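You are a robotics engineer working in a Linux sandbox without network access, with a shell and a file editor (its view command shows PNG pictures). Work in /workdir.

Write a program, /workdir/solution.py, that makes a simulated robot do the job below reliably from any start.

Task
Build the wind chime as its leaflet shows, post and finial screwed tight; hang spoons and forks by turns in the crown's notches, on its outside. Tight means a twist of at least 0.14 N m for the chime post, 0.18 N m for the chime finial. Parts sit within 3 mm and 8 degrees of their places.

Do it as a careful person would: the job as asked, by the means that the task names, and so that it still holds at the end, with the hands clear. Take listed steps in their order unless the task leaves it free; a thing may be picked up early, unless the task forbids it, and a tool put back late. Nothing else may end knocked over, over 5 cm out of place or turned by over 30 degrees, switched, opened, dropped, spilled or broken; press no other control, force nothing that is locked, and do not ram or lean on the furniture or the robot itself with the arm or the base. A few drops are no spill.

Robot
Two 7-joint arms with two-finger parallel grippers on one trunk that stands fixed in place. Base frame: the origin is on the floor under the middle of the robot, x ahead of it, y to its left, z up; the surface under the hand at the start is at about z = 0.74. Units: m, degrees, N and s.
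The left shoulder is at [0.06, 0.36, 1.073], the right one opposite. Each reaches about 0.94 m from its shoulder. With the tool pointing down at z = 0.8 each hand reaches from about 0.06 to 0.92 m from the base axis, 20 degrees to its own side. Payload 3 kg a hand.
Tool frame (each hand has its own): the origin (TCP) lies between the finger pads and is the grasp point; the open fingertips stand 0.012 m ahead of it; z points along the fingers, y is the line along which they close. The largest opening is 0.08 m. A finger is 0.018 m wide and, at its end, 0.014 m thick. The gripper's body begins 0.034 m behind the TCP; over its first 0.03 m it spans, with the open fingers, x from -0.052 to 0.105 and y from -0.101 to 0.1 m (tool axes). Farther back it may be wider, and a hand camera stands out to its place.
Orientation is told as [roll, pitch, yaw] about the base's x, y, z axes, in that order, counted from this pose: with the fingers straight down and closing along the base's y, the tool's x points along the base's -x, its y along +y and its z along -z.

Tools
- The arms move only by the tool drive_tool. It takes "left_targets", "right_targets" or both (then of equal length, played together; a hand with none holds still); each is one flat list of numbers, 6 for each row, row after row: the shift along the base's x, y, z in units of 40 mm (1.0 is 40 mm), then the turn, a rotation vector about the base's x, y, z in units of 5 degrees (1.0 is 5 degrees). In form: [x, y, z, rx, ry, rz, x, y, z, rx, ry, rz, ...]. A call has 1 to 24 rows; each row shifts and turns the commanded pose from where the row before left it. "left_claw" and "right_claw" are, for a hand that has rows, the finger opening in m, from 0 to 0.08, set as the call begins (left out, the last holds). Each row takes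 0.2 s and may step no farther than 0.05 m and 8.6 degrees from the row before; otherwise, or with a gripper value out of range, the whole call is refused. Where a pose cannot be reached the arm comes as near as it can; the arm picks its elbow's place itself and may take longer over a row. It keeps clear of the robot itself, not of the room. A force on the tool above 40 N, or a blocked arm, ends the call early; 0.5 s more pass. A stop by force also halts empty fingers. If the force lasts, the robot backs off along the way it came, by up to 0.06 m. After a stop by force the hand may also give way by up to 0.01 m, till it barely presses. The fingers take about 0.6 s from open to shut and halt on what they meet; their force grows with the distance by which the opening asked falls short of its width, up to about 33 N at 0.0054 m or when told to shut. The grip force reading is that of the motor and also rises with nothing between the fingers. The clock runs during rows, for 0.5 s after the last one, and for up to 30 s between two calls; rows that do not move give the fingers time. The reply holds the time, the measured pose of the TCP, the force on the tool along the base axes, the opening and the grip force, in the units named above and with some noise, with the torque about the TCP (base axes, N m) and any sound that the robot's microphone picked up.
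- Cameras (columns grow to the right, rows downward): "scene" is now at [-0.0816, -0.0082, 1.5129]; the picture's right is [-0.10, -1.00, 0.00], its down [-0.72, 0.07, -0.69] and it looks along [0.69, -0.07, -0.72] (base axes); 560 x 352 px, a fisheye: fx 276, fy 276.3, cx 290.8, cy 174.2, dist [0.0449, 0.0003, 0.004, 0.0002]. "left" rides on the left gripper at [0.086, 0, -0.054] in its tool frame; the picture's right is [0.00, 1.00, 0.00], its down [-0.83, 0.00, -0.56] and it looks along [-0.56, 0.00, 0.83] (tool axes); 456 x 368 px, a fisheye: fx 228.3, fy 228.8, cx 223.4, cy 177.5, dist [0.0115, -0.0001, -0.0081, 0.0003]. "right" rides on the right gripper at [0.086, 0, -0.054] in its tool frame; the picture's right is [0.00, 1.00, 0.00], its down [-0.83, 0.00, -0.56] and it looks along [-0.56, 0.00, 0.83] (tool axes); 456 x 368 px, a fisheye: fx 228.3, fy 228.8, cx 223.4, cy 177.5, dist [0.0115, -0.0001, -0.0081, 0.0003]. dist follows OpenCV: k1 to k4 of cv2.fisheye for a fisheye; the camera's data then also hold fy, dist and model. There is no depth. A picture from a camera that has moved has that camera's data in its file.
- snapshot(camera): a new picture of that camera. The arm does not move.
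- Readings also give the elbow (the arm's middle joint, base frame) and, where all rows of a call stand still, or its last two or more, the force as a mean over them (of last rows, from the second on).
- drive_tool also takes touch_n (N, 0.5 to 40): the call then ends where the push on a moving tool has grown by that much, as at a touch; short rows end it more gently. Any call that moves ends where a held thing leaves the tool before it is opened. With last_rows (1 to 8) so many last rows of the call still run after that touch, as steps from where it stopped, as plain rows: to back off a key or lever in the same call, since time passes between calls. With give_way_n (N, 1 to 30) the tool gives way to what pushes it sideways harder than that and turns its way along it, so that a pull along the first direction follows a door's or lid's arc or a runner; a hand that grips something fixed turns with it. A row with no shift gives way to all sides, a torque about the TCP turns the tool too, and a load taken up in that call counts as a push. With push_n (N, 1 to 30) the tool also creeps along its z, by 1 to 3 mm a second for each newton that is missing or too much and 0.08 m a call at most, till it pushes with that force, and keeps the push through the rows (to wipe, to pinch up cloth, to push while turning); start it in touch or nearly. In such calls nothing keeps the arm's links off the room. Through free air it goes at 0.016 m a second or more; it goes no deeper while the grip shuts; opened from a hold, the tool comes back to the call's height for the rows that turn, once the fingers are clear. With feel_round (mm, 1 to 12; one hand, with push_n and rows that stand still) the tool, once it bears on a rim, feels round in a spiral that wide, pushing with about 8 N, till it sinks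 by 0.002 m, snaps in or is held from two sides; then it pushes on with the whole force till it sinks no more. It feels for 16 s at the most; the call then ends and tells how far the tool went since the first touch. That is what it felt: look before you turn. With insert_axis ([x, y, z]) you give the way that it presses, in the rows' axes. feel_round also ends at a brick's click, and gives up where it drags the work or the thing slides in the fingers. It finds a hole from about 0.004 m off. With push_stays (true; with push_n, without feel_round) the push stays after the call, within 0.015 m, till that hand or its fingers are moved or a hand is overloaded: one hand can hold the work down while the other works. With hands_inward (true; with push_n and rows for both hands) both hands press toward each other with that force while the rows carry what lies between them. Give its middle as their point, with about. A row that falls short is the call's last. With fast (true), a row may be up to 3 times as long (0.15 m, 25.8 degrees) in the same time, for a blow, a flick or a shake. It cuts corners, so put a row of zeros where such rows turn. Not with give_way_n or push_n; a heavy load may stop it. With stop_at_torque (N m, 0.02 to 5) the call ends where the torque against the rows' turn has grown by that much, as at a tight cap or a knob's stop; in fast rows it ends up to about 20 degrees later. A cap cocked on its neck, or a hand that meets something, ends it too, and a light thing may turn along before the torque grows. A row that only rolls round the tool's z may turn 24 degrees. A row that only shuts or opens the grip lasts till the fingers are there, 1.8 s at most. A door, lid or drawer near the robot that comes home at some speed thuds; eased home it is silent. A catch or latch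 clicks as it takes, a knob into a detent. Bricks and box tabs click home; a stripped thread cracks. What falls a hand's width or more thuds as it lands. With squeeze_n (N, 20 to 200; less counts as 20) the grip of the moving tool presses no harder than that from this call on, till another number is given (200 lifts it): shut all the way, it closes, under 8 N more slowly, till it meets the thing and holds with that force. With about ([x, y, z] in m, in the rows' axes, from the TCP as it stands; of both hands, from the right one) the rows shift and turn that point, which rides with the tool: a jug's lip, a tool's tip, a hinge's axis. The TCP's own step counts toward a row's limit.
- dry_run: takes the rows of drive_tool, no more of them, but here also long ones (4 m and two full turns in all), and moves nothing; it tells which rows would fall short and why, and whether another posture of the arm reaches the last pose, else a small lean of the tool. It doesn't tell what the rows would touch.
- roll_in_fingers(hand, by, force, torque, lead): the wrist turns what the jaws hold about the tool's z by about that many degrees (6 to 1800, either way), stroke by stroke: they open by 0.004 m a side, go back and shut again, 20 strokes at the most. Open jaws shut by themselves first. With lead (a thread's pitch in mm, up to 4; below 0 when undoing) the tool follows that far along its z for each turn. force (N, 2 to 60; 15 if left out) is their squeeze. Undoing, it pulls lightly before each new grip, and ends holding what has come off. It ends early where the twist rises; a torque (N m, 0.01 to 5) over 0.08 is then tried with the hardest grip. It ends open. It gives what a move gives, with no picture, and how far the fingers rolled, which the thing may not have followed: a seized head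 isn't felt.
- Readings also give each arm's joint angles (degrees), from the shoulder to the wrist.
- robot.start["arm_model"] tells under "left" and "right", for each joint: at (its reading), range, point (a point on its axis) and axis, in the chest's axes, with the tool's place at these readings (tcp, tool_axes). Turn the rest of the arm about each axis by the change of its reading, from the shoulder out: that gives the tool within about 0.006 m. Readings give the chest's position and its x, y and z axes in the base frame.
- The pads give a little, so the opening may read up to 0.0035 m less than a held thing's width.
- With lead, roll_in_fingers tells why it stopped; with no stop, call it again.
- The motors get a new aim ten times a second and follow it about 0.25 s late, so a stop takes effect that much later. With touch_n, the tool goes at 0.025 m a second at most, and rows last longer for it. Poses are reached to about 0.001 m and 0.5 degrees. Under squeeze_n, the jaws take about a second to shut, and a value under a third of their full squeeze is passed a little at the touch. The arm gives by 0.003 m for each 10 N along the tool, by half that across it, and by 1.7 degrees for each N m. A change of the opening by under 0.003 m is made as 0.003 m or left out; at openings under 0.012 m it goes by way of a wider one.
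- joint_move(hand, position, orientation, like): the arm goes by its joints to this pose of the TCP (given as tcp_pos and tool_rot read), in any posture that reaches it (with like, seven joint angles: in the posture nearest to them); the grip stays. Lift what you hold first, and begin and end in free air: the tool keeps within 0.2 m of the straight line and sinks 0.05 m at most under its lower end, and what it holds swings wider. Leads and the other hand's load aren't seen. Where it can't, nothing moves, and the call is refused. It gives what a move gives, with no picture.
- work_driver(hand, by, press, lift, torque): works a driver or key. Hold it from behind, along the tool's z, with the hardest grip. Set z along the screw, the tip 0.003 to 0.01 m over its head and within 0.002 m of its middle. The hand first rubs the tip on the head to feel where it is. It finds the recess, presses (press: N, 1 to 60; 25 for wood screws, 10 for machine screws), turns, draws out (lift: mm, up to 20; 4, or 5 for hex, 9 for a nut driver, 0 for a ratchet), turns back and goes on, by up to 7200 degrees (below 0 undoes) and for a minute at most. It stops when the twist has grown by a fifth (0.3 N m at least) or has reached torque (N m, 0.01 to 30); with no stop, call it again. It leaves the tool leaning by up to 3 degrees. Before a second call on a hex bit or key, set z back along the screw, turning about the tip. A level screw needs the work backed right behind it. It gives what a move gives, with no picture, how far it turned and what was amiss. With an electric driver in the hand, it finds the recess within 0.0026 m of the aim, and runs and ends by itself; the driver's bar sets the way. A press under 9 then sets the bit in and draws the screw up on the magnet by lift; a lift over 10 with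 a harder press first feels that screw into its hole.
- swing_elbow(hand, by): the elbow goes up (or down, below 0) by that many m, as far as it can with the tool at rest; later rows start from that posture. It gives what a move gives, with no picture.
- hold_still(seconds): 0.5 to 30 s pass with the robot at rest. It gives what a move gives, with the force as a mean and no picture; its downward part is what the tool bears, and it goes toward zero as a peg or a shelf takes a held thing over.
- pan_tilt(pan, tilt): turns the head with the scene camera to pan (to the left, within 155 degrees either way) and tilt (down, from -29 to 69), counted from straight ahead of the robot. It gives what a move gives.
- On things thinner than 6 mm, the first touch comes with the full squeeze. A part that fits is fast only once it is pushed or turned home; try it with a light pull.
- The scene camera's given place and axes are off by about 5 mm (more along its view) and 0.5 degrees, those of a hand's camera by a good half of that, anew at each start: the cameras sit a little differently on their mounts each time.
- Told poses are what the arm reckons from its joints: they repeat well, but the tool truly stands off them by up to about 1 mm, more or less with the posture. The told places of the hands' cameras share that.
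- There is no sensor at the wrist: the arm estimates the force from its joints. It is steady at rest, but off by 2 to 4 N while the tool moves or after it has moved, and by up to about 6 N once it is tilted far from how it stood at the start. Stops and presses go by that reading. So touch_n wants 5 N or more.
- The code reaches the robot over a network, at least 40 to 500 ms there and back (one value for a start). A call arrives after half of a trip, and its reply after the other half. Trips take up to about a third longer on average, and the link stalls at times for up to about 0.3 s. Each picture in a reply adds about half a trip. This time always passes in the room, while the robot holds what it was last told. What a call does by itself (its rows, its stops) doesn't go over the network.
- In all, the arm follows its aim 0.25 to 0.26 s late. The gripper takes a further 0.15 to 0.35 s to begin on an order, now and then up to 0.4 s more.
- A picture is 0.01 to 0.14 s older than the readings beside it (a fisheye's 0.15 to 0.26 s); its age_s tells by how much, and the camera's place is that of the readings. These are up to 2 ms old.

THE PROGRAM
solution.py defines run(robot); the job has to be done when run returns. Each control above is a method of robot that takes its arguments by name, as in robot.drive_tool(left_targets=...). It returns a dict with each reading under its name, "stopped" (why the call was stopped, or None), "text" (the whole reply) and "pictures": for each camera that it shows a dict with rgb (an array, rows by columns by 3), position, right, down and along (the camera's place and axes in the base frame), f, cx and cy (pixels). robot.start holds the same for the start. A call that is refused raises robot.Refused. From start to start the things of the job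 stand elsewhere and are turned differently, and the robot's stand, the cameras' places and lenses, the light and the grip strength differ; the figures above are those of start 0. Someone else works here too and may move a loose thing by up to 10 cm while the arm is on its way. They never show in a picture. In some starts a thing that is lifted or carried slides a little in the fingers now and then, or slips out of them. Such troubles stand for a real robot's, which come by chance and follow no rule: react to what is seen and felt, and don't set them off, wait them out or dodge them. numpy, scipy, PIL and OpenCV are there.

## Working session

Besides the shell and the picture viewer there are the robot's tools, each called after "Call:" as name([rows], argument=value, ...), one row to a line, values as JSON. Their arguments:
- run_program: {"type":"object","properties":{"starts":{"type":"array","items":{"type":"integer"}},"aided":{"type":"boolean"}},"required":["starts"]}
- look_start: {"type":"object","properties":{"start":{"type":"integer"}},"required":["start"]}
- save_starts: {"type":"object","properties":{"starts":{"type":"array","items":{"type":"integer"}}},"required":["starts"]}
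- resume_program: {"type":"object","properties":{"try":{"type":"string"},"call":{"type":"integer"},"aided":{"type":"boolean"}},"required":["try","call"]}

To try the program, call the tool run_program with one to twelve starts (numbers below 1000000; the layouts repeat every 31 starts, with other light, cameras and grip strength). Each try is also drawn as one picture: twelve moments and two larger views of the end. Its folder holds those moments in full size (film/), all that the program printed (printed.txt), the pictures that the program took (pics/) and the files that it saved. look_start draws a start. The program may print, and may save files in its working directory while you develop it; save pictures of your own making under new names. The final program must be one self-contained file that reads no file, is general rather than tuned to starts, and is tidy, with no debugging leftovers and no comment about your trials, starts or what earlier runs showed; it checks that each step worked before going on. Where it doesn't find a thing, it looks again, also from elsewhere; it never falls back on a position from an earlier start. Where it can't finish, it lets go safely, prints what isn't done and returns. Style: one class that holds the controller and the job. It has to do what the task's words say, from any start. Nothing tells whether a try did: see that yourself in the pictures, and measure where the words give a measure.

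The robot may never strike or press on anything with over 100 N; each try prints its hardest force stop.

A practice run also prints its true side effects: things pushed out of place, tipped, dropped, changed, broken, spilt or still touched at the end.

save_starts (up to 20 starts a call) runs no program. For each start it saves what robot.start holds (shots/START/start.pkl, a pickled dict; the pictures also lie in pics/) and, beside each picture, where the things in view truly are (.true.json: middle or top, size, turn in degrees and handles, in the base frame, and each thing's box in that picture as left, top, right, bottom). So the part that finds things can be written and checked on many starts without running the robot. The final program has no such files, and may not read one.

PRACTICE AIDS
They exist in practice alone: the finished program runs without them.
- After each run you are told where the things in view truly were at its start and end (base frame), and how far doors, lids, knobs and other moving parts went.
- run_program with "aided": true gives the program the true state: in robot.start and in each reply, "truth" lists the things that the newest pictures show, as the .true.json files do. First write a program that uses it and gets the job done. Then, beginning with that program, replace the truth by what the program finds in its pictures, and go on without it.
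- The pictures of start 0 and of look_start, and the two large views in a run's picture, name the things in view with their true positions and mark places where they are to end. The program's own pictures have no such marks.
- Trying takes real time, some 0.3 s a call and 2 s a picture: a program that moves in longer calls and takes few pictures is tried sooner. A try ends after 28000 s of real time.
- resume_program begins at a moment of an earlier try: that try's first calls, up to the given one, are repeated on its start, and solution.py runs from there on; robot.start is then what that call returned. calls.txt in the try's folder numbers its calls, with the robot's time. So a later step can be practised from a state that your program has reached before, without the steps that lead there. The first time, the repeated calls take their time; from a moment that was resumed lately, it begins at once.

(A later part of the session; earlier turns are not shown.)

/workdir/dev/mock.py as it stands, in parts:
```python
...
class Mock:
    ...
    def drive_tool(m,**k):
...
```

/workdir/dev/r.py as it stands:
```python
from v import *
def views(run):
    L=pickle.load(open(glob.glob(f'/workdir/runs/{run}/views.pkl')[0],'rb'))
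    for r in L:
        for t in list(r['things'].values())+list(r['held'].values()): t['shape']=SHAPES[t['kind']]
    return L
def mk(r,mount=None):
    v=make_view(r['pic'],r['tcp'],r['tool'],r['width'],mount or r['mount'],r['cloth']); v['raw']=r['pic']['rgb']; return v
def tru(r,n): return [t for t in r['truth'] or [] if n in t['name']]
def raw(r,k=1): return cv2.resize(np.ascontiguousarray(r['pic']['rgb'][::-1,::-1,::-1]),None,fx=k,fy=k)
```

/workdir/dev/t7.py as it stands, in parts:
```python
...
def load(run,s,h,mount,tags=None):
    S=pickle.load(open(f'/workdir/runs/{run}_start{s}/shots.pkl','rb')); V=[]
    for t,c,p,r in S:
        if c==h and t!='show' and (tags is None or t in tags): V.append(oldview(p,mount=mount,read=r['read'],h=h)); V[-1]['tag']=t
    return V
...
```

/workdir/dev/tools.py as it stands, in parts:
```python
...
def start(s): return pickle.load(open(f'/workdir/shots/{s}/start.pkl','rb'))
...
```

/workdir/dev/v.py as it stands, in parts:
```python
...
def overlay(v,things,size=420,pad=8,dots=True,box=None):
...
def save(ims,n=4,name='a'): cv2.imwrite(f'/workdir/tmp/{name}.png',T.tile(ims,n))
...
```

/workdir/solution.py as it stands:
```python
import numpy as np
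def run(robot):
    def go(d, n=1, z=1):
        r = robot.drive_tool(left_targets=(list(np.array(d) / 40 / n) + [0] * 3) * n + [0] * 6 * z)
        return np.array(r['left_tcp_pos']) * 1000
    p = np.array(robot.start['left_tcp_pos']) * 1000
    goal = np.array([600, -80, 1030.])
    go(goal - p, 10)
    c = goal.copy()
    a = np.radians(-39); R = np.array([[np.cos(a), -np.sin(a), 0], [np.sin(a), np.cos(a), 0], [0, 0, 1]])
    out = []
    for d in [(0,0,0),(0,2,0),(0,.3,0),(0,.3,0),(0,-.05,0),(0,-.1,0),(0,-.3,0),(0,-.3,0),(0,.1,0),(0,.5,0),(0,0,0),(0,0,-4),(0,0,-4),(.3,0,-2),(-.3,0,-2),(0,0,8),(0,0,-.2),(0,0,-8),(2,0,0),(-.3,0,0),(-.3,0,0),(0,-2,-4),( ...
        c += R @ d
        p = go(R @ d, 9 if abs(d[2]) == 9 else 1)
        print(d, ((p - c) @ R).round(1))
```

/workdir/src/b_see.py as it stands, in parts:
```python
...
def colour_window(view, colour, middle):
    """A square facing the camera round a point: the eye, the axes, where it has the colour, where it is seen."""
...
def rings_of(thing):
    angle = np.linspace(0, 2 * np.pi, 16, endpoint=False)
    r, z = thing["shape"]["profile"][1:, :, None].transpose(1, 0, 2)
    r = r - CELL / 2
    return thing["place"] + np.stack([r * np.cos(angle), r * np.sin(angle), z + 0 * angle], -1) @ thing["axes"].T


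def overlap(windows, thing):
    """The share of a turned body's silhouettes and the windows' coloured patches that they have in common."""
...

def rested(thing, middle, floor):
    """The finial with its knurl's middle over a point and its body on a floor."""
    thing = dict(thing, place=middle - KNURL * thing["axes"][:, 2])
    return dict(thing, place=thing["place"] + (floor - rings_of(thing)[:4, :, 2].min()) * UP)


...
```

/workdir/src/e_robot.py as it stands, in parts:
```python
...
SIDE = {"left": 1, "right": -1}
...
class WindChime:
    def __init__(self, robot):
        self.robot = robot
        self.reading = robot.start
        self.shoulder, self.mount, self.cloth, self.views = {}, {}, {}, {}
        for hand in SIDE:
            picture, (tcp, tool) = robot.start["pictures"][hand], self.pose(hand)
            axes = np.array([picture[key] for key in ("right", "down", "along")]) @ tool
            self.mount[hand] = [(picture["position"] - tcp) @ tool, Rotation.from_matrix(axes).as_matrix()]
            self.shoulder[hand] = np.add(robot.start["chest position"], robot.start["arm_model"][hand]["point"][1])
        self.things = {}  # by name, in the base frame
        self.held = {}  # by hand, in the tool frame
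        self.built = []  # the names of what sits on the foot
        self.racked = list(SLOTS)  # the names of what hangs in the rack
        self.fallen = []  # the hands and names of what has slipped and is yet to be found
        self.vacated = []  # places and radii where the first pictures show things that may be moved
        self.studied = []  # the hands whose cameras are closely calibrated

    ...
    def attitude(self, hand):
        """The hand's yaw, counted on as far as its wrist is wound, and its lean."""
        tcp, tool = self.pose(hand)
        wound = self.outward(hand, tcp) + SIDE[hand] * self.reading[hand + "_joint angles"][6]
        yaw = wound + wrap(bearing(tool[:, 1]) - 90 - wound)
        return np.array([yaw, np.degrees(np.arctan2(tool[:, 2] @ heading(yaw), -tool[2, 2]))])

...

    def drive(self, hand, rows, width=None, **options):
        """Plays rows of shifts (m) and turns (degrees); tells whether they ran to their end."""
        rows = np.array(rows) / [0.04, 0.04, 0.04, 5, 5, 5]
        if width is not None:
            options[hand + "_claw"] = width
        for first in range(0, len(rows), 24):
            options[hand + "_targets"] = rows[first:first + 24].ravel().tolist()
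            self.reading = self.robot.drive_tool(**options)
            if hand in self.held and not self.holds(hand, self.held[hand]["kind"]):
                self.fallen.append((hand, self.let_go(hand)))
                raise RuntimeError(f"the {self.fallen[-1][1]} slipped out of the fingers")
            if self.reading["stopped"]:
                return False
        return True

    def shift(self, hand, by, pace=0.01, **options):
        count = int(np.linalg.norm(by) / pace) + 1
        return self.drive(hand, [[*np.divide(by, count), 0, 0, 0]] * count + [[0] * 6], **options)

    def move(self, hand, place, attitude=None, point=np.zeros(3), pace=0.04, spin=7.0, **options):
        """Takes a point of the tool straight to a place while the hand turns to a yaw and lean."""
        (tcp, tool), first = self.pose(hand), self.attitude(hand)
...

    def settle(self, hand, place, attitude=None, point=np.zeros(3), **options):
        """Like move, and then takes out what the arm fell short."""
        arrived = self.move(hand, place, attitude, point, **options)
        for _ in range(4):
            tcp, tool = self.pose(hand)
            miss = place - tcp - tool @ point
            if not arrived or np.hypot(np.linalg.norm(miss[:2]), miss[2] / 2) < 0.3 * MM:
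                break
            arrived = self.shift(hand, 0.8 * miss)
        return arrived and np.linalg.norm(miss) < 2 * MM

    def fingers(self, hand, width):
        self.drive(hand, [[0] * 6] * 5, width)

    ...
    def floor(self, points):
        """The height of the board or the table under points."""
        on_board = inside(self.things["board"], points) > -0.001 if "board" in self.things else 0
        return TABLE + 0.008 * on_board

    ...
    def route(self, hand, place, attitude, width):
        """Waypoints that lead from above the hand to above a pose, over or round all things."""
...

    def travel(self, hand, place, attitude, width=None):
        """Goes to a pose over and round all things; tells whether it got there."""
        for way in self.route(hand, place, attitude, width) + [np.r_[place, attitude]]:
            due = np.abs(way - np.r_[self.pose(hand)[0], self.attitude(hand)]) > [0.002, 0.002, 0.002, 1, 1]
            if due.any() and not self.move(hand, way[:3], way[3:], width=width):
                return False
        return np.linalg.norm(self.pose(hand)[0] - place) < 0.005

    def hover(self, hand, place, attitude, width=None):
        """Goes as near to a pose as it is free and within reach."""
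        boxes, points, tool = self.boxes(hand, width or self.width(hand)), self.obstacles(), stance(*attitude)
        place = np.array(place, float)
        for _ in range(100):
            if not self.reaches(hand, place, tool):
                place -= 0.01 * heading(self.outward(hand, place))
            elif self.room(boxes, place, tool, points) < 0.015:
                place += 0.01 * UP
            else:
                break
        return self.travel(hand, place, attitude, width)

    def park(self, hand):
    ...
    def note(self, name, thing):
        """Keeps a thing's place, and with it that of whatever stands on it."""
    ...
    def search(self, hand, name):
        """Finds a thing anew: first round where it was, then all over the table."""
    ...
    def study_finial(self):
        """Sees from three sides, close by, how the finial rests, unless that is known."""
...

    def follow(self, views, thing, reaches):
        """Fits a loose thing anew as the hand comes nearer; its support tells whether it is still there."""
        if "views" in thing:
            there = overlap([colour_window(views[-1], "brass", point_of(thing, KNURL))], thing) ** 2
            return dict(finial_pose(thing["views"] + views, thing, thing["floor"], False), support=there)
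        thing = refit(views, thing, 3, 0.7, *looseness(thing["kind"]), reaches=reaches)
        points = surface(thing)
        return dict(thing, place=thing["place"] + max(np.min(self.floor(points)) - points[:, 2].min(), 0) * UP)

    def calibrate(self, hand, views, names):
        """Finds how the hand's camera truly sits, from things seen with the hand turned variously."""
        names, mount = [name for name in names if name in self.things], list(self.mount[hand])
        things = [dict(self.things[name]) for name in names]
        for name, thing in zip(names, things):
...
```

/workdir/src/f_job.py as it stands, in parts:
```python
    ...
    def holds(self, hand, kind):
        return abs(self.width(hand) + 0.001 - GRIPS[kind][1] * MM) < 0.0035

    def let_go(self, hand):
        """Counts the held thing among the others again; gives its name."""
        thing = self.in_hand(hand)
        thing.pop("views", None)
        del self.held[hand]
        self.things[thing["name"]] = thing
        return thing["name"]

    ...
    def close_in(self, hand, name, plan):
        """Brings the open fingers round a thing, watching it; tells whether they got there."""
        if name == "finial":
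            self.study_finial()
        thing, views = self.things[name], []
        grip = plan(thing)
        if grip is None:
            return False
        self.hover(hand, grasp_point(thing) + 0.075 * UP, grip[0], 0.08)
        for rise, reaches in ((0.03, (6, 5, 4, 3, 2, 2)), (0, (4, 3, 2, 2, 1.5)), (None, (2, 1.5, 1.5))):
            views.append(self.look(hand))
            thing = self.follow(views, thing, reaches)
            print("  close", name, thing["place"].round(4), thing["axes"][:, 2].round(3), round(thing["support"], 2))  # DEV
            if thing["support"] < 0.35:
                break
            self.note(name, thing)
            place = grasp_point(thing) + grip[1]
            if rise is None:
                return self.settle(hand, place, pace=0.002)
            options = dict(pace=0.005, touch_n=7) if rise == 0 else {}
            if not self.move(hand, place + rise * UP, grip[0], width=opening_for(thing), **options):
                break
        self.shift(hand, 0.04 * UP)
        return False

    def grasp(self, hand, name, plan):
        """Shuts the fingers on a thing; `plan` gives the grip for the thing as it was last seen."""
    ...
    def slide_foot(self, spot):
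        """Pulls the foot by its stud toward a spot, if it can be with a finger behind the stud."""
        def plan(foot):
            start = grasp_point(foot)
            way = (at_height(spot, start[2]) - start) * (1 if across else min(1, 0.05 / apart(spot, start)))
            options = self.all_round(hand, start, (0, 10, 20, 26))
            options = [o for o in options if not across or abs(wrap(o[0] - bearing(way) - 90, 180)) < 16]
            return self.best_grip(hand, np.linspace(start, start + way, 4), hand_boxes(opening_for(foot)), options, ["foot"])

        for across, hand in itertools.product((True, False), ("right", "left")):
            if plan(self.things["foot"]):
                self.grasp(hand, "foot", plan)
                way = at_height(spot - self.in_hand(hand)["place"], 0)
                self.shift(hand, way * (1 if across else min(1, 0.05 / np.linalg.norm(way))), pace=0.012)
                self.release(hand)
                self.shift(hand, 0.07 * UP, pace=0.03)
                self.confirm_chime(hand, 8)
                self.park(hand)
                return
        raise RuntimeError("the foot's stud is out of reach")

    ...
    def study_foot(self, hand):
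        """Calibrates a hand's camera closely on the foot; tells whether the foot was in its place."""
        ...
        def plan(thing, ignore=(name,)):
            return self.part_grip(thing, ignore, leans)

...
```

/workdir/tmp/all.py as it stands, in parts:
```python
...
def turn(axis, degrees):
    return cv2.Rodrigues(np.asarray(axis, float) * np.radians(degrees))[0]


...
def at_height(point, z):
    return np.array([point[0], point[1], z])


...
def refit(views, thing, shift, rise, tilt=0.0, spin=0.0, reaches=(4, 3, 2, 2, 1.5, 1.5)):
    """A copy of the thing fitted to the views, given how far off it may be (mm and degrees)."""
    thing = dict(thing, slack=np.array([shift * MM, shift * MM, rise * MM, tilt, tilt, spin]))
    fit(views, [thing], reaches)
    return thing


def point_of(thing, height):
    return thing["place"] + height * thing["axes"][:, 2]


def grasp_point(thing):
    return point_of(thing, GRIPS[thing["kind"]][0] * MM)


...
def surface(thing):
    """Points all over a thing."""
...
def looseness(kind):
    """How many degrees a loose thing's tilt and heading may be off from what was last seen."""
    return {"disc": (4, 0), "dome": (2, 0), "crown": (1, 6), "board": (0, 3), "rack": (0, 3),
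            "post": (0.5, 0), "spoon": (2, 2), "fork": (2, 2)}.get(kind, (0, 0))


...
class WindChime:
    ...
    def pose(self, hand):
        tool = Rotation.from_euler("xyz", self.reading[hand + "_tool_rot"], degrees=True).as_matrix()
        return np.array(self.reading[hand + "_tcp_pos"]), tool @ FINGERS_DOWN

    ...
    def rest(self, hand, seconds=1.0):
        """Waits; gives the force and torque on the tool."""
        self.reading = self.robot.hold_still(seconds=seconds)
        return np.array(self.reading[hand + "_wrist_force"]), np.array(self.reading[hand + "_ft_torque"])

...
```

Call:
run_program(starts=[0])

```text
start 0: the program ran to its end; ended at 34 s after 29 calls; force stops 0; side effects: none; picture: runs/021_start0/film.png
truly, at the start (base frame, m): chime foot middle [0.718, -0.135, 0.757], turned 70.0 degrees; clapper disc middle [0.64, 0.195, 0.756], turned -90.0 degrees; copper tube middle [0.775, 0.215, 0.783], turned -90.0 degrees; chime bead middle [0.646, 0.282, 0.75], turned -10.0 degrees; copper crown middle [0.8, 0.09, 0.757], turned -90.0 degrees; chime bead middle [0.667, 0.327, 0.75], turned 177.0 degrees; chime dome middle [0.67, 0.065, 0.761], turned -90.0 degrees; chime spoon middle [0.702, -0.295, 0.831], turned -85.0 degrees; chime fork middle [0.784, -0.316, 0.831], turned -85.0 degrees; chime spoon middle [0.707, -0.349, 0.831], turned -85.0 degrees; chime fork middle [0.789, -0.37, 0.831], turned -85.0 degrees; chime spoon middle [0.711, -0.403, 0.831], turned -85.0 degrees; chime fork middle [0.794, -0.424, 0.831], turned -85.0 degrees; chime spoon middle [0.716, -0.457, 0.831], turned -85.0 degrees; chime fork middle [0.798, -0.478, 0.831], turned -85.0 degrees; chime post middle [0.845, 0.215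, 0.864], turned -90.0 degrees
truly, at the end (base frame, m): chime foot middle [0.718, -0.135, 0.757], turned 70.0 degrees; clapper disc middle [0.64, 0.195, 0.756], turned -90.0 degrees; copper tube middle [0.775, 0.215, 0.783], turned -90.0 degrees; chime bead middle [0.646, 0.282, 0.75], turned -10.0 degrees; copper crown middle [0.8, 0.09, 0.757], turned -90.0 degrees; chime bead middle [0.667, 0.327, 0.75], turned 177.0 degrees; chime dome middle [0.67, 0.065, 0.761], turned -90.0 degrees; chime spoon middle [0.702, -0.295, 0.831], turned -85.0 degrees; chime fork middle [0.784, -0.316, 0.831], turned -85.0 degrees; chime spoon middle [0.707, -0.349, 0.831], turned -85.0 degrees; chime fork middle [0.789, -0.37, 0.831], turned -85.0 degrees; chime spoon middle [0.711, -0.403, 0.831], turned -85.0 degrees; chime fork middle [0.794, -0.424, 0.831], turned -85.0 degrees; chime spoon middle [0.716, -0.457, 0.831], turned -85.0 degrees; chime fork middle [0.798, -0.478, 0.831], turned -85.0 degrees; chime post middle [0.845, 0.215, 0.864], turned -90.0 degrees
(0, 0, 0) [-0.3  0.2 -0.2]
(0, 2, 0) [0.1 0.1 0. ]
(0, 0.3, 0) [-0.5  0.7 -0.2]
(0, 0.3, 0) [-0.5  0.3 -0.2]
(0, -0.05, 0) [-0.5  0.4 -0.2]
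(0, -0.1, 0) [-0.5  0.5 -0.2]
(0, -0.3, 0) [-0.6  0.8 -0.2]
(0, -0.3, 0) [ 0.2  0.1 -0.1]
(0, 0.1, 0) [ 0.1  0.1 -0.1]
(0, 0.5, 0) [-0.5  0.6 -0.2]
(0, 0, 0) [-0.5  0.5 -0.2]
(0, 0, -4) [-0.3  0.5 -0.1]
(0, 0, -4) [-0.4  0.4 -0.7]
(0.3, 0, -2) [-0.1  0.7  0.1]
(-0.3, 0, -2) [-0.2  0.6 -0.3]
(0, 0, 8) [ 0.2  0.8 -0.5]
(0, 0, -0.2) [ 0.2  0.8 -0.4]
(0, 0, -8) [ 0.2  0.5 -0.5]
(2, 0, 0) [-0.4  0.3 -0.3]
(-0.3, 0, 0) [ 0.   0.4 -0.1]
(-0.3, 0, 0) [ 0.2  0.3 -0.2]
(0, -2, -4) [-0.1  1.1 -0.1]
(0, -0.3, -2) [ 0.2  1.3 -0.5]
(0, 0, -9) [-0.2  0.8 -0.3]
(0, 0, 9) [ 0.2  0.5 -0.4]
(0, 2, -4) [-0.   0.3 -0.4]
(0, 0.3, -2) [ 0.4  0.7 -0.3]
(0, 0, -9) [0.2 0.8 0. ]
```

```bash
cd /workdir
python - <<'E'
import re
def sub(path, old, new, count=1):
    s=open(path).read(); assert s.count(old)>=1,(path,old[:60]); open(path,'w').write(s.replace(old,new,count))
s=open('src/b_see.py').read()
i=s.index('def rested(')
s=s[:i]+'''def rested(thing, pose, floor):
    """The finial on a floor, from the place of its knurl's middle and its axis's bearing and tilt."""
    axes = turn(UP, pose[2]) @ turn([0, 1, 0], pose[3])
    thing = dict(thing, place=at_height(pose, 0) - KNURL * axes[:, 2], axes=axes, pose=np.array(pose))
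    return dict(thing, place=thing["place"] + (floor - rings_of(thing)[:4, :, 2].min()) * UP)


def finial_pose(views, thing, floor, anew):
    """Fits the finial, whose glints mislead an outline, by its silhouette; `anew` tries all ways it may rest."""
    middle = thing["place"] + KNURL * thing["axes"][:, 2]
    windows = [colour_window(view, "brass", middle) for view in views]
    ways = [(0, 0), *itertools.product(range(0, 360, 30), (90, 119))] if anew else [thing["pose"][2:]]
    things = [rested(thing, (*middle[:2], *way), floor) for way in ways]
    for step, count in ((3, 5), (1.5, 2), (0.7, 1), (0.3, 1)):
        for thing in things:
            best, before = overlap(windows, thing), -1
            steps = step * np.diag([MM, MM, 4, 3])[:4 if thing["pose"][3] else 2]
            while best > before + 0.002:
                before = best
                for change in np.vstack([steps, -steps]):
                    trial = rested(thing, thing["pose"] + change, floor)
                    merit = overlap(windows, trial)
                    if merit > best and trial["pose"][3] < 123:
                        best = merit
                        thing.update(trial)
            thing["support"] = best ** 2
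        things.sort(key=lambda other: -other["support"])
        things = [other for k, other in enumerate(things) if k < count or not other["pose"][3]]
    return things[0]
'''
open('src/b_see.py','w').write(s)
E
cat > dev/t22.py <<'E'
from r import *
import time
ims=[]
for run in sys.argv[1:]:
    A=views(run); I=[i for i,r in enumerate(A) if r['stage'].endswith('study_finial')]
    for k in range(0,len(I),3):
        V=[mk(A[i]) for i in I[k:k+3]]; t0=A[I[k]]['things']['finial']; t1=time.time()
        R=[finial_pose(V,t0,f,True) for f in (0.74,0.748)]
        print(run,k,[(t['pose'].round(3),round(t['support'],2)) for t in R],round(time.time()-t1,1))
        t=max(R,key=lambda t:t['support'])
        for v in V[:2]: ims.append(overlay(v,[t],size=200,box=(point_of(t,0.013),0.028*228/np.linalg.norm(v['eye']-t['place']))))
save(ims,6)
E
cd dev; python t22.py 019_start0 019_start3 019_start4 019_start5 019_start7
```

```text
019_start0 0 [(array([  0.555,   0.071, -14.8  ,  90.   ]), np.float64(0.69)), (array([  0.557,   0.072, 342.   , 119.9  ]), np.float64(0.39))] 0.5
019_start0 3 [(array([  0.754,   0.332, 286.8  ,  90.9  ]), np.float64(0.71)), (array([  0.753,   0.333, 288.   , 117.   ]), np.float64(0.4))] 0.5
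019_start3 0 [(array([  0.526,  -0.031, -52.8  , 117.   ]), np.float64(0.68)), (array([ 0.526, -0.031,  0.   ,  0.   ]), np.float64(0.47))] 0.5
019_start5 0 [(array([  0.714,   0.064,  36.   , 115.8  ]), np.float64(0.72)), (array([  0.712,   0.065,  34.8  , 122.9  ]), np.float64(0.39))] 0.5
019_start5 3 [(array([  0.662,   0.43 , 194.8  ,  80.9  ]), np.float64(0.71)), (array([  0.661,   0.432, 202.8  , 118.1  ]), np.float64(0.51))] 0.5
019_start7 0 [(array([ 0.604,  0.088, 42.   , 27.9  ]), np.float64(0.56)), (array([0.604, 0.09 , 0.   , 0.   ]), np.float64(0.72))] 0.5
019_start7 3 [(array([  0.605,   0.09 , 198.   ,  26.1  ]), np.float64(0.54)), (array([0.604, 0.089, 0.   , 0.   ]), np.float64(0.72))] 0.5
```

```bash
cd /workdir; cat > dev/ed.py <<'E'
def sub(path, old, new):
    path='/workdir/src/'+path if '/' not in path else path
    s=open(path).read(); assert s.count(old)==1,(path,s.count(old),old[:70]); open(path,'w').write(s.replace(old,new))
def method(path, name, new):
    """replace a whole method (or function) by name"""
    import re
    path='/workdir/src/'+path; s=open(path).read()
    m=re.search(r'^( *)def %s\(' % name, s, re.M); ind=m.group(1)
    e=re.compile(r'^(?: {0,%d})\S' % len(ind), re.M).search(s, s.index('\n', m.start())+1)
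    end=e.start() if e else len(s)
    tail=s[m.start():end]; blanks=tail[len(tail.rstrip('\n')):]
    open(path,'w').write(s[:m.start()]+(new.strip('\n')+blanks if new.strip() else '')+s[end:])
E
cd dev; python - <<'E'
from ed import *
sub('b_see.py','''            steps = step * np.diag([MM, MM, 4, 3])[:4 if thing["pose"][3] else 2]
''','''            steps = step * np.diag([MM, MM, 4, 3])[:{0: 2, 90: 3}.get(thing["pose"][3], 4)]
''')
sub('b_see.py','''if merit > best and trial["pose"][3] < 123:''','''if merit > best and (change[3] == 0 or 100 < trial["pose"][3] < 123):''')

method('e_robot.py','drive','''
    def drive(self, hand, rows, width=None, **options):
        """Plays rows of shifts (m) and turns (degrees); tells whether they ran to their end without a touch."""
        goal = self.pose(hand)[0] + np.sum(rows, axis=0)[:3]
        rows = np.array(rows) / [0.04, 0.04, 0.04, 5, 5, 5]
        if width is not None:
            options[hand + "_claw"] = width
        for first in range(0, len(rows), 24):
            options[hand + "_targets"] = rows[first:first + 24].ravel().tolist()
            self.reading = self.robot.drive_tool(**options)
            if hand in self.held and not self.holds(hand, self.held[hand]["kind"]):
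                self.lost.append((hand, self.let_go(hand)))
                raise RuntimeError(f"the {self.lost[-1][1]} slipped out of the fingers")
            if self.reading["stopped"] and "as was asked" in self.reading["text"]:
                return False
            if self.reading["stopped"]:
                raise RuntimeError(f"the {hand} hand met something")
        if np.linalg.norm(self.pose(hand)[0] - goal) > 0.012:
            raise RuntimeError(f"the {hand} arm fell short")
        return True
''')
sub('e_robot.py','self.fallen = []  # the hands and names of what has slipped and is yet to be found','self.lost = []  # the hands and names of what has slipped and is yet to be found')
method('e_robot.py','settle','''
    def settle(self, hand, place, attitude=None, point=np.zeros(3), **options):
        """Like move, and then takes out what the arm fell short."""
        if not self.move(hand, place, attitude, point, **options):
            return False
        for _ in range(3):
            tcp, tool = self.pose(hand)
            miss = place - tcp - tool @ point
            if np.hypot(np.linalg.norm(miss[:2]), miss[2] / 2) < 0.4 * MM:
                break
            self.shift(hand, 0.7 * miss)
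        return np.linalg.norm(miss) < 3 * MM
''')
method('e_robot.py','travel','''
    def travel(self, hand, place, attitude, width=None):
        """Goes to a pose over and round all things."""
        for way in self.route(hand, place, attitude, width) + [np.r_[place, attitude]]:
            if np.any(np.abs(way - np.r_[self.pose(hand)[0], self.attitude(hand)]) > [0.002, 0.002, 0.002, 1, 1]):
                self.move(hand, way[:3], way[3:], width=width)
''')
sub('e_robot.py','        return self.travel(hand, place, attitude, width)\n','        self.travel(hand, place, attitude, width)\n')
method('e_robot.py','park','''
    def askew(self, hand):
        """How far the upper arm is twisted; that grows as the hand goes round."""
        return abs(self.reading[hand + "_joint angles"][2])

    def park(self, hand):
        """Takes a hand out of the way, and its elbow back over the arm."""
        side = SIDE[hand]
        place = [0.42, 0.45 * side, 1.05]
        self.travel(hand, np.array(place), (0, 0))
        if self.askew(hand) > 20 and hand not in self.held:
            self.reading = self.robot.joint_move(hand=hand, position=place, orientation=[0, 0, 0],
                                                 like=[-14, -30, 0, 150, 0, 60, -14])
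''')
method('e_robot.py','follow','''
    def follow(self, views, thing, reaches):
        """Fits a loose thing anew as the hand comes nearer; its support tells whether it is still there."""
        if "views" in thing:
            there = overlap([colour_window(views[-1], "brass", point_of(thing, KNURL))], thing) ** 2
            return dict(finial_pose(thing["views"] + views, thing, thing["floor"], False), support=there)
        return refit(views, thing, 3, 0.7, *looseness(thing["kind"]), reaches=reaches)

    def grounded(self, thing):
        """A thing as it was seen, but no lower than the table or the board lets it be."""
        points = surface(thing)
        return dict(thing, place=thing["place"] + max(np.min(self.floor(points)) - points[:, 2].min(), 0) * UP)
''')
sub('f_job.py','''            self.note(name, thing)
            place = grasp_point(thing) + grip[1]
''','''            self.note(name, self.grounded(thing))
            place = grasp_point(self.things[name]) + grip[1]
''')
sub('f_job.py','''        if name == "finial":
            self.study_finial()
        thing, views = self.things[name], []
''','''        if name == "finial":
            self.study_finial()
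        if self.askew(hand) > 35:
            self.park(hand)
        thing, views = self.things[name], []
''')
sub('f_job.py','''            if plan(self.things["foot"]):
                self.grasp(hand, "foot", plan)
''','''            if plan(self.things["foot"]):
                if hand not in self.slid:
                    self.study_foot(hand)
                self.grasp(hand, "foot", plan)
''')
E
grep -n "_joint angles" /workdir/runs/019_start0/solution.py | head -3; python -c "
import pickle
s=pickle.load(open('/workdir/shots/0/start.pkl','rb')); print(s['arm_model']['right']['axis'], s['right_joint angles'], s['right_tcp_pos'])"
```

```text
607:        wound = self.outward(hand, tcp) + SIDE[hand] * self.reading[hand + "_joint angles"][6]
1445:                if h: print('      .%d %s %s t%.0f' % (_LOG['n'], n[:5], h[0], r['t']), r[h + '_tcp_pos'], r[h + '_tool_rot'], 'F', r[h + '_wrist_force'], 'Tz', r[h + '_ft_torque'][2], 'w', r[h + '_width'], r[h + '_grip_force'], 'q7', r[h + '_joint angles'][6])
[[0.0, 0.0, 1.0], [-0.0878, 0.9961, 0.0], [-0.1124, -0.0099, 0.9936], [-0.1288, 0.9917, -0.0047], [0.8852, 0.1128, -0.4512], [-0.1264, 0.992, 0.0], [-0.0002, 0.0, -1.0]] [5.0, -6.5, 2.4, 123.3, 0.3, 63.2, 7.3] [0.5699, -0.2928, 1.0895]
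```

```bash
cd /workdir/dev; cat > t23.py <<'E'
from r import *
for run in sys.argv[1:]:
    A=views(run); last=None; print(run)
    for i,r in enumerate(A):
        g=lambda n:[(round(t['yaw'],1),round(t['centre'][2],4)) for t in tru(r,n)]
        cur=(g('foot'),g('post'),g('crown'),g('dome'),g('finial'))
        if ('post' in r['stage'] and 'grasp' not in r['stage']) or 'finial' in r['stage'] and 'fit_f' in r['stage'] or 'seat' in r['stage'] or (r['stage'].count('/')==1 and 'stack' in r['stage']):
            print(i,r['n'],r['stage'][-40:],cur)
E
python t23.py 019_start0 019_start5; python -c "
from r import *
A=views('019_start0'); print(A[45]['truth'][0])"; sed -n '/#131 screw_down/,/#165 stack/p' ../runs/019_start0/log.txt | grep -v 'stops so' | cut -c1-150
```

```text
019_start0
31 116 read post/take_part post/check_held left ([(64.0, 0.757)], [(-90.0, 0.894)], [(-90.0, 0.757)], [(-90.0, 0.761)], [])
32 119 /fit_post/thread post/sight_tip ([(64.0, 0.757)], [(-118.0, 0.915)], [(-90.0, 0.757)], [(-90.0, 0.761)], [])
33 121 /fit_post/thread post/sight_tip ([(64.0, 0.757)], [(-119.0, 0.915)], [(-90.0, 0.757)], [(-90.0, 0.761)], [])
34 122 st/thread post/sight_tip/check_held left ([(64.0, 0.757)], [(-119.0, 0.915)], [(-90.0, 0.757)], [(-90.0, 0.761)], [])
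35 144 /tighten_post/confirm_chime left ([(64.0, 0.757)], [(-97.0, 0.878)], [(-90.0, 0.757)], [(-90.0, 0.761)], [])
36 150 /tighten_post ([(64.0, 0.757)], [(-97.0, 0.878)], [(-90.0, 0.757)], [(-90.0, 0.761)], [])
37 157 /tighten_post ([(61.0, 0.757)], [(-121.0, 0.878)], [(-90.0, 0.757)], [(-90.0, 0.761)], [])
45 204 /stack_part disc ([(52.0, 0.757)], [(-130.0, 0.878)], [(-90.0, 0.757)], [(-90.0, 0.761)], [])
53 243 /stack_part tube ([(52.0, 0.757)], [(-130.0, 0.878)], [(-90.0, 0.757)], [(-90.0, 0.761)], [])
61 309 /stack_part bead 1 ([(52.0, 0.757)], [(-130.0, 0.878)], [(-90.0, 0.757)], [(-90.0, 0.761)], [])
69 346 /stack_part crown ([(52.0, 0.757)], [(-130.0, 0.878)], [(-85.0, 0.927)], [(-90.0, 0.761)], [])
77 385 /stack_part bead 2 ([(52.0, 0.757)], [(-130.0, 0.878)], [(-85.0, 0.927)], [(-90.0, 0.761)], [])
85 443 /stack_part dome ([(52.0, 0.757)], [(-130.0, 0.878)], [(-85.0, 0.927)], [(-32.0, 0.969)], [])
86 446 art finial/make_room finial/study_finial ([(52.0, 0.757)], [(-130.0, 0.878)], [(-85.0, 0.927)], [(-32.0, 0.969)], [])
87 448 art finial/make_room finial/study_finial ([(52.0, 0.757)], [(-130.0, 0.878)], [(-85.0, 0.927)], [(-32.0, 0.969)], [])
88 450 art finial/make_room finial/study_finial ([(52.0, 0.757)], [(-130.0, 0.878)], [(-85.0, 0.927)], [(-32.0, 0.969)], [])
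89 453 l/grasp left finial/close_in left finial ([(52.0, 0.757)], [(-130.0, 0.878)], [(-85.0, 0.927)], [(-32.0, 0.969)], [])
90 455 l/grasp left finial/close_in left finial ([(52.0, 0.757)], [(-130.0, 0.878)], [(-85.0, 0.927)], [(-32.0, 0.969)], [])
91 457 l/grasp left finial/close_in left finial ([(52.0, 0.757)], [(-130.0, 0.878)], [(-85.0, 0.927)], [(-32.0, 0.969)], [])
92 465  finial/take_part finial/check_held left ([(52.0, 0.757)], [(-130.0, 0.878)], [(-85.0, 0.927)], [(-32.0, 0.969)], [])
93 468 /fit_finial/thread finial/sight_tip ([(52.0, 0.757)], [(-130.0, 0.878)], [(-85.0, 0.927)], [(-32.0, 0.969)], [])
94 470 /fit_finial/thread finial/sight_tip ([(52.0, 0.757)], [(-130.0, 0.878)], [(-85.0, 0.927)], [(-32.0, 0.969)], [])
95 471 /thread finial/sight_tip/check_held left ([(52.0, 0.757)], [(-130.0, 0.878)], [(-85.0, 0.927)], [(-32.0, 0.969)], [])
96 492 /fit_finial ([(52.0, 0.757)], [(-130.0, 0.878)], [(-85.0, 0.927)], [(-32.0, 0.969)], [])
97 500 /fit_finial ([(52.0, 0.757)], [(-130.0, 0.878)], [(-85.0, 0.927)], [(-32.0, 0.969)], [])
019_start5
31 123 read post/take_part post/check_held left ([(100.0, 0.757)], [(-76.0, 0.894)], [(-75.0, 0.757)], [(-75.0, 0.761)], [(106.0, 0.753)])
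32 126 /fit_post/thread post/sight_tip ([(100.0, 0.757)], [(-108.0, 0.916)], [(-75.0, 0.757)], [(-75.0, 0.761)], [])
33 128 /fit_post/thread post/sight_tip ([(100.0, 0.757)], [(-108.0, 0.916)], [(-75.0, 0.757)], [(-75.0, 0.761)], [])
34 129 st/thread post/sight_tip/check_held left ([(100.0, 0.757)], [(-108.0, 0.916)], [(-75.0, 0.757)], [(-75.0, 0.761)], [])
35 151 /tighten_post/confirm_chime left ([(100.0, 0.757)], [(-87.0, 0.878)], [(-75.0, 0.757)], [(-75.0, 0.761)], [])
36 156 /tighten_post ([(100.0, 0.757)], [(-87.0, 0.878)], [(-75.0, 0.757)], [(-75.0, 0.761)], [])
37 163 /tighten_post ([(100.0, 0.757)], [(-89.0, 0.878)], [(-75.0, 0.757)], [(-75.0, 0.761)], [])
45 221 /stack_part disc ([(100.0, 0.757)], [(-90.0, 0.878)], [(-75.0, 0.757)], [(-75.0, 0.761)], [])
53 283 /stack_part tube ([(100.0, 0.757)], [(-90.0, 0.878)], [(-75.0, 0.757)], [(-75.0, 0.761)], [])
61 365 /stack_part bead 1 ([(100.0, 0.757)], [(-90.0, 0.878)], [(-75.0, 0.757)], [(-75.0, 0.761)], [])
69 410 /stack_part crown ([(100.0, 0.757)], [(-90.0, 0.878)], [(-78.0, 0.927)], [(-75.0, 0.761)], [])
77 444 /stack_part bead 2 ([(100.0, 0.757)], [(-90.0, 0.878)], [(-78.0, 0.927)], [(-75.0, 0.761)], [])
85 491 /stack_part dome ([(100.0, 0.757)], [(-90.0, 0.878)], [(-78.0, 0.927)], [(-111.0, 0.969)], [])
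86 494 art finial/make_room finial/study_finial ([(100.0, 0.757)], [(-90.0, 0.878)], [(-78.0, 0.927)], [(-111.0, 0.969)], [(106.0, 0.753)])
87 496 art finial/make_room finial/study_finial ([(100.0, 0.757)], [(-90.0, 0.878)], [(-78.0, 0.927)], [(-111.0, 0.969)], [(106.0, 0.753)])
88 498 art finial/make_room finial/study_finial ([(100.0, 0.757)], [(-90.0, 0.878)], [(-78.0, 0.927)], [(-111.0, 0.969)], [(106.0, 0.753)])
89 503 l/grasp left finial/close_in left finial ([(100.0, 0.757)], [(-90.0, 0.878)], [(-78.0, 0.927)], [(-111.0, 0.969)], [(106.0, 0.753)])
90 505 l/grasp left finial/close_in left finial ([(100.0, 0.757)], [(-90.0, 0.878)], [(-78.0, 0.927)], [(-111.0, 0.969)], [(106.0, 0.753)])
91 507 l/grasp left finial/close_in left finial ([(100.0, 0.757)], [(-90.0, 0.878)], [(-78.0, 0.927)], [(-111.0, 0.969)], [(106.0, 0.753)])
92 512  finial/take_part finial/check_held left ([(100.0, 0.757)], [(-90.0, 0.878)], [(-78.0, 0.927)], [(-111.0, 0.969)], [(107.0, 0.783)])
93 515 /fit_finial/thread finial/sight_tip ([(100.0, 0.757)], [(-90.0, 0.878)], [(-78.0, 0.927)], [(-111.0, 0.969)], [])
94 517 /fit_finial/thread finial/sight_tip ([(100.0, 0.757)], [(-90.0, 0.878)], [(-78.0, 0.927)], [(-111.0, 0.969)], [])
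95 518 /thread finial/sight_tip/check_held left ([(100.0, 0.757)], [(-90.0, 0.878)], [(-78.0, 0.927)], [(-111.0, 0.969)], [])
96 529 /fit_finial ([(100.0, 0.757)], [(-90.0, 0.878)], [(-78.0, 0.927)], [(-111.0, 0.969)], [])
97 537 /fit_finial ([(100.0, 0.757)], [(-90.0, 0.878)], [(-78.0, 0.927)], [(-111.0, 0.969)], [(-142.0, 1.002)])
{'name': 'chime foot', 'centre': [0.606, -0.079, 0.757], 'size': [0.136, 0.136, 0.034], 'yaw': 52.0, 'tilt': 0, 'foot_top_z': [0.74, 0.774]}
 #131 screw_down 0.243 1440
      .132 drive l t198 [0.6031, -0.0765, 1.0286] [0.0, -0.2, -38.5] F [-0.2, 1.5, 0.9] Tz -0.04 w 0.0447 0.0 q7 -13.0
      .133 drive l t201 [0.6032, -0.0766, 0.9836] [-0.3, 0.2, -39.0] F [-1.4, -0.2, 1.8] Tz -0.04 w 0.0447 0.0 q7 -15.1
      .134 drive l t202 [0.6033, -0.0764, 0.9836] [-0.3, 0.2, -39.0] F [-1.4, -0.3, 1.8] Tz -0.04 w 0.0447 0.0 q7 -15.0
      .135 drive l t203 [0.6042, -0.0775, 0.9822] [-0.3, 0.2, -39.0] F [-2.0, -0.6, 2.1] Tz -0.08 w 0.0447 0.1 q7 -15.0
      .136 drive l t204 [0.6034, -0.0765, 0.9833] [-0.3, 0.2, -39.0] F [-1.8, -0.9, 2.1] Tz -0.15 w 0.0447 0.1 q7 -15.0
      .137 drive l t205 [0.6034, -0.0765, 0.9834] [-0.3, 0.2, -39.0] F [-1.9, -0.9, 2.1] Tz -0.15 w 0.0447 0.1 q7 -15.0
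      .138 roll_ l t269 [0.6053, -0.0785, 0.9808] [-0.3, -0.2, 130.1] F [-1.7, 0.8, -0.2] Tz -0.04 w 0.0149 0.0 q7 -178.3
    >> 138 fingers rolled: 1090.0
    >> 138 strokes: 7
      .139 drive l t271 [0.605, -0.0788, 1.0302] [-0.3, -0.2, 130.1] F [-1.9, 0.7, -0.2] Tz -0.06 w 0.0149 0.1 q7 -179.4
#139 tighten_post
      .140 drive l t272 [0.6057, -0.0789, 1.0932] [0.0, -0.4, 130.1] F [-0.7, -0.4, 1.7] Tz -0.09 w 0.0398 0.0 q7 -180.8
      .141 drive l t275 [0.5142, -0.1429, 1.0932] [0.1, 0.1, -143.6] F [-0.3, 1.0, 0.7] Tz -0.05 w 0.0398 0.0 q7 -88.7
      .142 drive l t278 [0.5305, -0.1307, 0.9433] [-0.2, 72.1, -144.0] F [-2.4, -2.0, 1.6] Tz -0.18 w 0.0398 0.0 q7 -47.6
      .143 drive l t280 [0.5555, -0.1129, 0.8133] [-0.2, 72.1, -144.0] F [-2.3, -1.5, 1.9] Tz -0.13 w 0.0398 0.1 q7 -40.4
 #143 confirm_chime left
      view 35
  chime [ 0.6048 -0.0781  0.7402] 0.61
      .145 drive l t283 [0.6001, -0.0791, 0.7939] [-0.2, 72.0, -144.0] F [-2.3, 0.2, 3.2] Tz -0.3 w 0.0398 0.0 q7 -40.0
      .146 drive l t284 [0.5997, -0.0795, 0.7946] [-0.2, 72.0, -143.9] F [-2.2, 0.7, 2.9] Tz -0.28 w 0.0398 0.0 q7 -40.1
      .147 drive l t285 [0.6006, -0.08, 0.7947] [-0.3, 72.0, -144.0] F [-2.3, 1.1, 2.2] Tz -0.5 w 0.0398 0.1 q7 -40.2
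      .148 drive l t286 [0.6007, -0.0802, 0.7949] [-0.2, 72.0, -143.9] F [-2.2, 1.0, 2.3] Tz -0.49 w 0.0398 0.2 q7 -40.2
      .149 drive l t287 [0.5997, -0.0802, 0.794] [-0.2, 72.0, -144.0] F [-2.1, 0.7, 2.1] Tz -0.41 w 0.0398 0.1 q7 -40.1
      view 36
      .151 drive l t289 [0.5998, -0.0807, 0.7941] [-0.1, 72.0, -143.9] F [-1.5, -1.6, 2.1] Tz -0.33 w 0.0244 33.6 q7 -40.1
      .152 drive l t294 [0.5998, -0.0757, 0.794] [0.6, 72.1, 176.7] F [-0.9, -1.0, 0.9] Tz 0.02 w 0.0244 33.0 q7 -21.6
      .154 drive l t297 [0.5998, -0.0757, 0.794] [0.6, 72.1, 176.7] F [-1.0, 0.1, 0.9] Tz -0.15 w 0.0404 0.1 q7 -21.6
twist (array([-0.8, -0.9,  0.9]), array([ 0.1 , -0.05,  0.  ])) (array([-1. ,  0.1,  0.9]), array([ 0.12, -0.05, -0.15]))
      .156 drive l t301 [0.6004, -0.0796, 0.7943] [-0.1, 72.0, -144.0] F [-2.0, -0.8, 0.8] Tz -0.27 w 0.0404 0.1 q7 -40.1
      view 37
      .158 drive l t303 [0.6003, -0.0794, 0.7945] [-0.1, 72.0, -144.0] F [-3.0, 0.6, 1.2] Tz -0.23 w 0.0245 33.0 q7 -40.1
      .159 drive l t308 [0.5999, -0.0771, 0.7944] [-0.7, 71.7, 175.9] F [-0.2, 2.6, 0.1] Tz 0.02 w 0.0243 33.1 q7 -22.5
      .161 drive l t311 [0.5996, -0.0779, 0.7943] [-0.7, 71.7, 175.3] F [0.3, 0.3, -0.7] Tz -0.19 w 0.0403 0.1 q7 -22.2
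twist (array([-0.1,  2.6,  0.2]), array([ 0.39, -0.12,  0.02])) (array([ 0.3,  0.4, -0.7]), array([ 0.2 , -0.2 , -0.21]))
      .163 drive l t314 [0.5338, -0.0726, 0.8234] [-0.4, 72.3, 176.0] F [-2.5, 0.5, 1.5] Tz -0.15 w 0.0403 0.0 q7 -21.3
      .164 drive l t316 [0.5034, -0.0715, 0.9937] [1.0, 71.7, 177.1] F [-1.0, -0.5, 1.6] Tz -0.15 w 0.0403 0.1 q7 -38.5
      .165 drive l t319 [0.5141, -0.1419, 1.0928] [-0.1, 0.3, -144.1] F [-1.8, 2.2, 0.7] Tz -0.06 w 0.0403 0.2 q7 -94.1
#165 stack_part disc
```

```bash
cd /workdir; grep -A6 'roll_' runs/019_start0/log.txt | cut -c1-300 | grep -v drive; sed -n '/#443 fit_finial/,/hang_cutlery/p' runs/019_start0/log.txt | grep -v 'stops so' | tail -28 | cut -c1-150; grep -h -A5 'roll_' runs/01[78]_start7/log.txt | cut -c1-250 | grep -v drive;  sed -n '/tighten_post/,/stack_part/p' runs/018_start7/log.txt | grep -v 'stops so' | tail -18 | cut -c1-150; cd dev; python t23.py 018_start7
```

```text
      .138 roll_ l t269 [0.6053, -0.0785, 0.9808] [-0.3, -0.2, 130.1] F [-1.7, 0.8, -0.2] Tz -0.04 w 0.0149 0.0 q7 -178.3
    >> 138 fingers rolled: 1090.0
    >> 138 strokes: 7
#139 tighten_post
--
      .499 roll_ l t818 [0.6056, -0.0791, 0.9987] [0.1, 0.6, 120.8] F [-1.6, -0.6, 2.1] Tz -0.06 w 0.0393 0.2 q7 -186.2
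    >> 499 fingers rolled: 1100.0
    >> 499 strokes: 7
      view 97
 #501 park left
      .486 drive l t736 [0.6054, -0.0753, 1.0088] [0.1, -42.5, -84.2] F [0.3, 2.8, 1.0] Tz -0.07 w 0.0251 33.2 q7 -89.2
      .487 drive l t737 [0.6049, -0.0752, 1.0084] [0.0, -42.5, -84.2] F [-0.1, 2.4, 0.8] Tz -0.05 w 0.0251 33.0 q7 -89.3
      .488 drive l t739 [0.6051, -0.0752, 1.0001] [0.2, -42.5, -84.2] F [-1.2, 2.4, 1.7] Tz -0.04 w 0.0251 32.8 q7 -90.2
    >> 488 stopped in row 11 (left hand): the force on the tool changed by as much as was asked; the commanded pose now lies on the row's line, as far
  peck -0.003 1 0 [ 0.8  0.3 -5.1] [-1.2, 2.4, 1.7] True
      .489 drive l t741 [0.6052, -0.0752, 1.0001] [0.2, -42.5, -84.2] F [-1.3, 2.6, 1.8] Tz -0.04 w 0.0251 32.8 q7 -90.2
    >> 489 stopped in row 5 (left hand): the force on the tool changed by as much as was asked; the commanded pose now lies on the row's line, as far 
  sunk [-0.1     0.      5.0923]
 #489 release left
      .490 drive l t743 [0.6052, -0.0752, 1.0001] [0.2, -42.5, -84.2] F [-1.2, 2.7, 1.5] Tz -0.03 w 0.039 0.0 q7 -90.2
      .491 drive l t745 [0.6012, -0.0412, 1.0365] [0.2, -42.5, -84.2] F [-1.3, 1.3, -1.9] Tz 0.01 w 0.039 0.0 q7 -90.3
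      view 96
 #492 screw_down 0.262 1800
      .493 drive l t748 [0.6044, -0.0784, 1.0473] [-0.3, 0.1, -39.0] F [-2.9, 0.7, 0.2] Tz -0.11 w 0.0451 0.0 q7 0.1
      .494 drive l t750 [0.6056, -0.0779, 1.002] [0.1, 0.0, -39.0] F [-1.1, 1.3, 0.4] Tz -0.14 w 0.0451 0.0 q7 0.3
      .495 drive l t751 [0.6054, -0.079, 1.0021] [0.1, 0.0, -39.0] F [-1.5, 1.7, -0.1] Tz -0.05 w 0.0451 0.1 q7 0.4
      .496 drive l t752 [0.6055, -0.0778, 1.0022] [0.1, 0.0, -39.0] F [-1.2, 1.4, 0.6] Tz -0.06 w 0.0451 0.0 q7 0.3
      .497 drive l t753 [0.6056, -0.0788, 1.0021] [0.1, 0.0, -39.0] F [-0.8, 1.3, 0.4] Tz -0.08 w 0.0451 0.1 q7 0.4
      .498 drive l t754 [0.6045, -0.0787, 1.0025] [0.1, -0.1, -39.0] F [-0.8, 0.8, 0.3] Tz -0.17 w 0.0451 0.0 q7 0.4
      .499 roll_ l t818 [0.6056, -0.0791, 0.9987] [0.1, 0.6, 120.8] F [-1.6, -0.6, 2.1] Tz -0.06 w 0.0393 0.2 q7 -186.2
    >> 499 fingers rolled: 1100.0
    >> 499 strokes: 7
      view 97
      .501 drive l t820 [0.6056, -0.0789, 1.0486] [0.1, 0.7, 120.8] F [-1.5, 0.8, 1.6] Tz -0.09 w 0.0393 0.1 q7 -187.4
 #501 park left
      .502 drive l t826 [0.4783, 0.2834, 1.048] [-0.2, 0.2, -75.4] F [-3.6, 0.1, 1.4] Tz 0.03 w 0.0393 0.0 q7 -74.8
      .503 drive l t829 [0.4199, 0.4497, 1.0484] [-0.4, 0.2, -0.3] F [-1.4, 0.4, 1.4] Tz -0.01 w 0.0393 0.1 q7 -27.7
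#503 hang_cutlery
      .197 roll_ l t406 [0.6074, -0.0298, 0.9798] [0.1, 0.7, 103.4] F [1.3, -0.5, 0.6] Tz 0.22 w 0.0148 0.1 q7 -203.4
    >> 197 stops so far: 3, the hardest at 40 N
    >> 197 fingers rolled: 1120.0
    >> 197 strokes: 7
    >> 198 stops so far: 3, the hardest at 40 N
      .210 drive l t432 [0.6021, -0.0315, 0.7944] [0.0, 72.0, -140.4] F [3.9, -2.6, 2.4] Tz 0.37 w 0.0244 20.1 q7 -36.0
      .211 drive l t438 [0.5996, -0.0282, 0.7941] [-0.9, 71.8, 178.6] F [-1.0, 0.0, 1.3] Tz 0.5 w 0.0244 20.2 q7 -23.1
      .213 drive l t442 [0.5996, -0.0282, 0.7941] [-0.9, 71.8, 178.6] F [3.1, -1.9, 0.3] Tz 0.4 w 0.0404 0.1 q7 -23.1
twist (array([-1. , -0.1,  1.2]), array([ 0.26, -0.07,  0.51])) (array([ 3.2, -1.8,  0.3]), array([ 0.2 , -0.09,  0.37]))
      .215 drive l t446 [0.6038, -0.0315, 0.7944] [0.0, 72.0, -140.3] F [3.1, -0.6, 0.8] Tz 0.42 w 0.0404 0.1 q7 -36.2
      .216 drive l t448 [0.6025, -0.0315, 0.7949] [0.2, 72.1, -140.2] F [2.5, -0.4, 0.8] Tz 0.37 w 0.0404 0.2 q7 -36.0
      .217 drive l t449 [0.6017, -0.0308, 0.7947] [0.2, 72.1, -140.2] F [2.0, -1.4, 1.1] Tz 0.34 w 0.0404 0.1 q7 -35.9
      .218 drive l t450 [0.6017, -0.0308, 0.7947] [0.2, 72.1, -140.2] F [2.2, -1.4, 0.9] Tz 0.36 w 0.0404 0.1 q7 -35.9
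      .219 drive l t452 [0.6022, -0.0307, 0.7935] [0.2, 72.1, -140.2] F [2.5, -2.5, 0.0] Tz 0.59 w 0.0404 0.1 q7 -35.9
      view 47
      .221 drive l t454 [0.6024, -0.031, 0.7936] [0.2, 72.1, -140.3] F [3.8, -2.9, 0.9] Tz 0.54 w 0.0246 20.3 q7 -35.9
      .222 drive l t460 [0.6008, -0.0282, 0.7938] [0.7, 71.7, -179.5] F [0.5, -2.4, 0.5] Tz 0.45 w 0.0246 20.2 q7 -22.3
      .224 drive l t464 [0.6016, -0.0283, 0.7939] [0.7, 71.7, -179.6] F [3.5, -2.9, -0.1] Tz 0.47 w 0.0396 0.0 q7 -22.3
twist (array([ 0.1, -3.7,  0.4]), array([ 0.11, -0.05,  0.43])) (array([ 3.6, -2.5, -0.1]), array([ 0.05, -0.05,  0.41]))
      .226 drive l t468 [0.5345, -0.029, 0.8231] [-1.1, 72.2, 178.3] F [2.8, -1.9, 0.7] Tz 0.44 w 0.0396 0.1 q7 -21.8
      .227 drive l t470 [0.505, -0.0278, 0.9933] [0.9, 72.2, -179.6] F [2.7, -2.0, 0.5] Tz 0.22 w 0.0396 0.0 q7 -37.3
      .228 drive l t473 [0.5204, -0.0982, 1.0924] [-0.1, -0.2, -140.7] F [0.4, -0.4, 0.9] Tz 0.05 w 0.0396 0.2 q7 -92.9
#228 stack_part disc
018_start7
41 161 read post/take_part post/check_held left ([(102.0, 0.757)], [(-90.0, 0.894)], [(-90.0, 0.757)], [(-90.0, 0.761)], [(-148.0, 0.764)])
42 164 /fit_post/thread post/sight_tip ([(102.0, 0.757)], [(-118.0, 0.915)], [(-90.0, 0.757)], [(-90.0, 0.761)], [])
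43 166 /fit_post/thread post/sight_tip ([(102.0, 0.757)], [(-118.0, 0.916)], [(-90.0, 0.757)], [(-90.0, 0.761)], [])
44 167 st/thread post/sight_tip/check_held left ([(102.0, 0.757)], [(-118.0, 0.916)], [(-90.0, 0.757)], [(-90.0, 0.761)], [])
45 203 /tighten_post/confirm_chime left ([(102.0, 0.757)], [(-95.0, 0.878)], [(-90.0, 0.757)], [(-90.0, 0.761)], [(-148.0, 0.764)])
46 209 /tighten_post ([(102.0, 0.757)], [(-95.0, 0.878)], [(-90.0, 0.757)], [(-90.0, 0.761)], [(-148.0, 0.764)])
47 220 /tighten_post ([(102.0, 0.757)], [(-119.0, 0.878)], [(-90.0, 0.757)], [(-90.0, 0.761)], [(-148.0, 0.764)])
```

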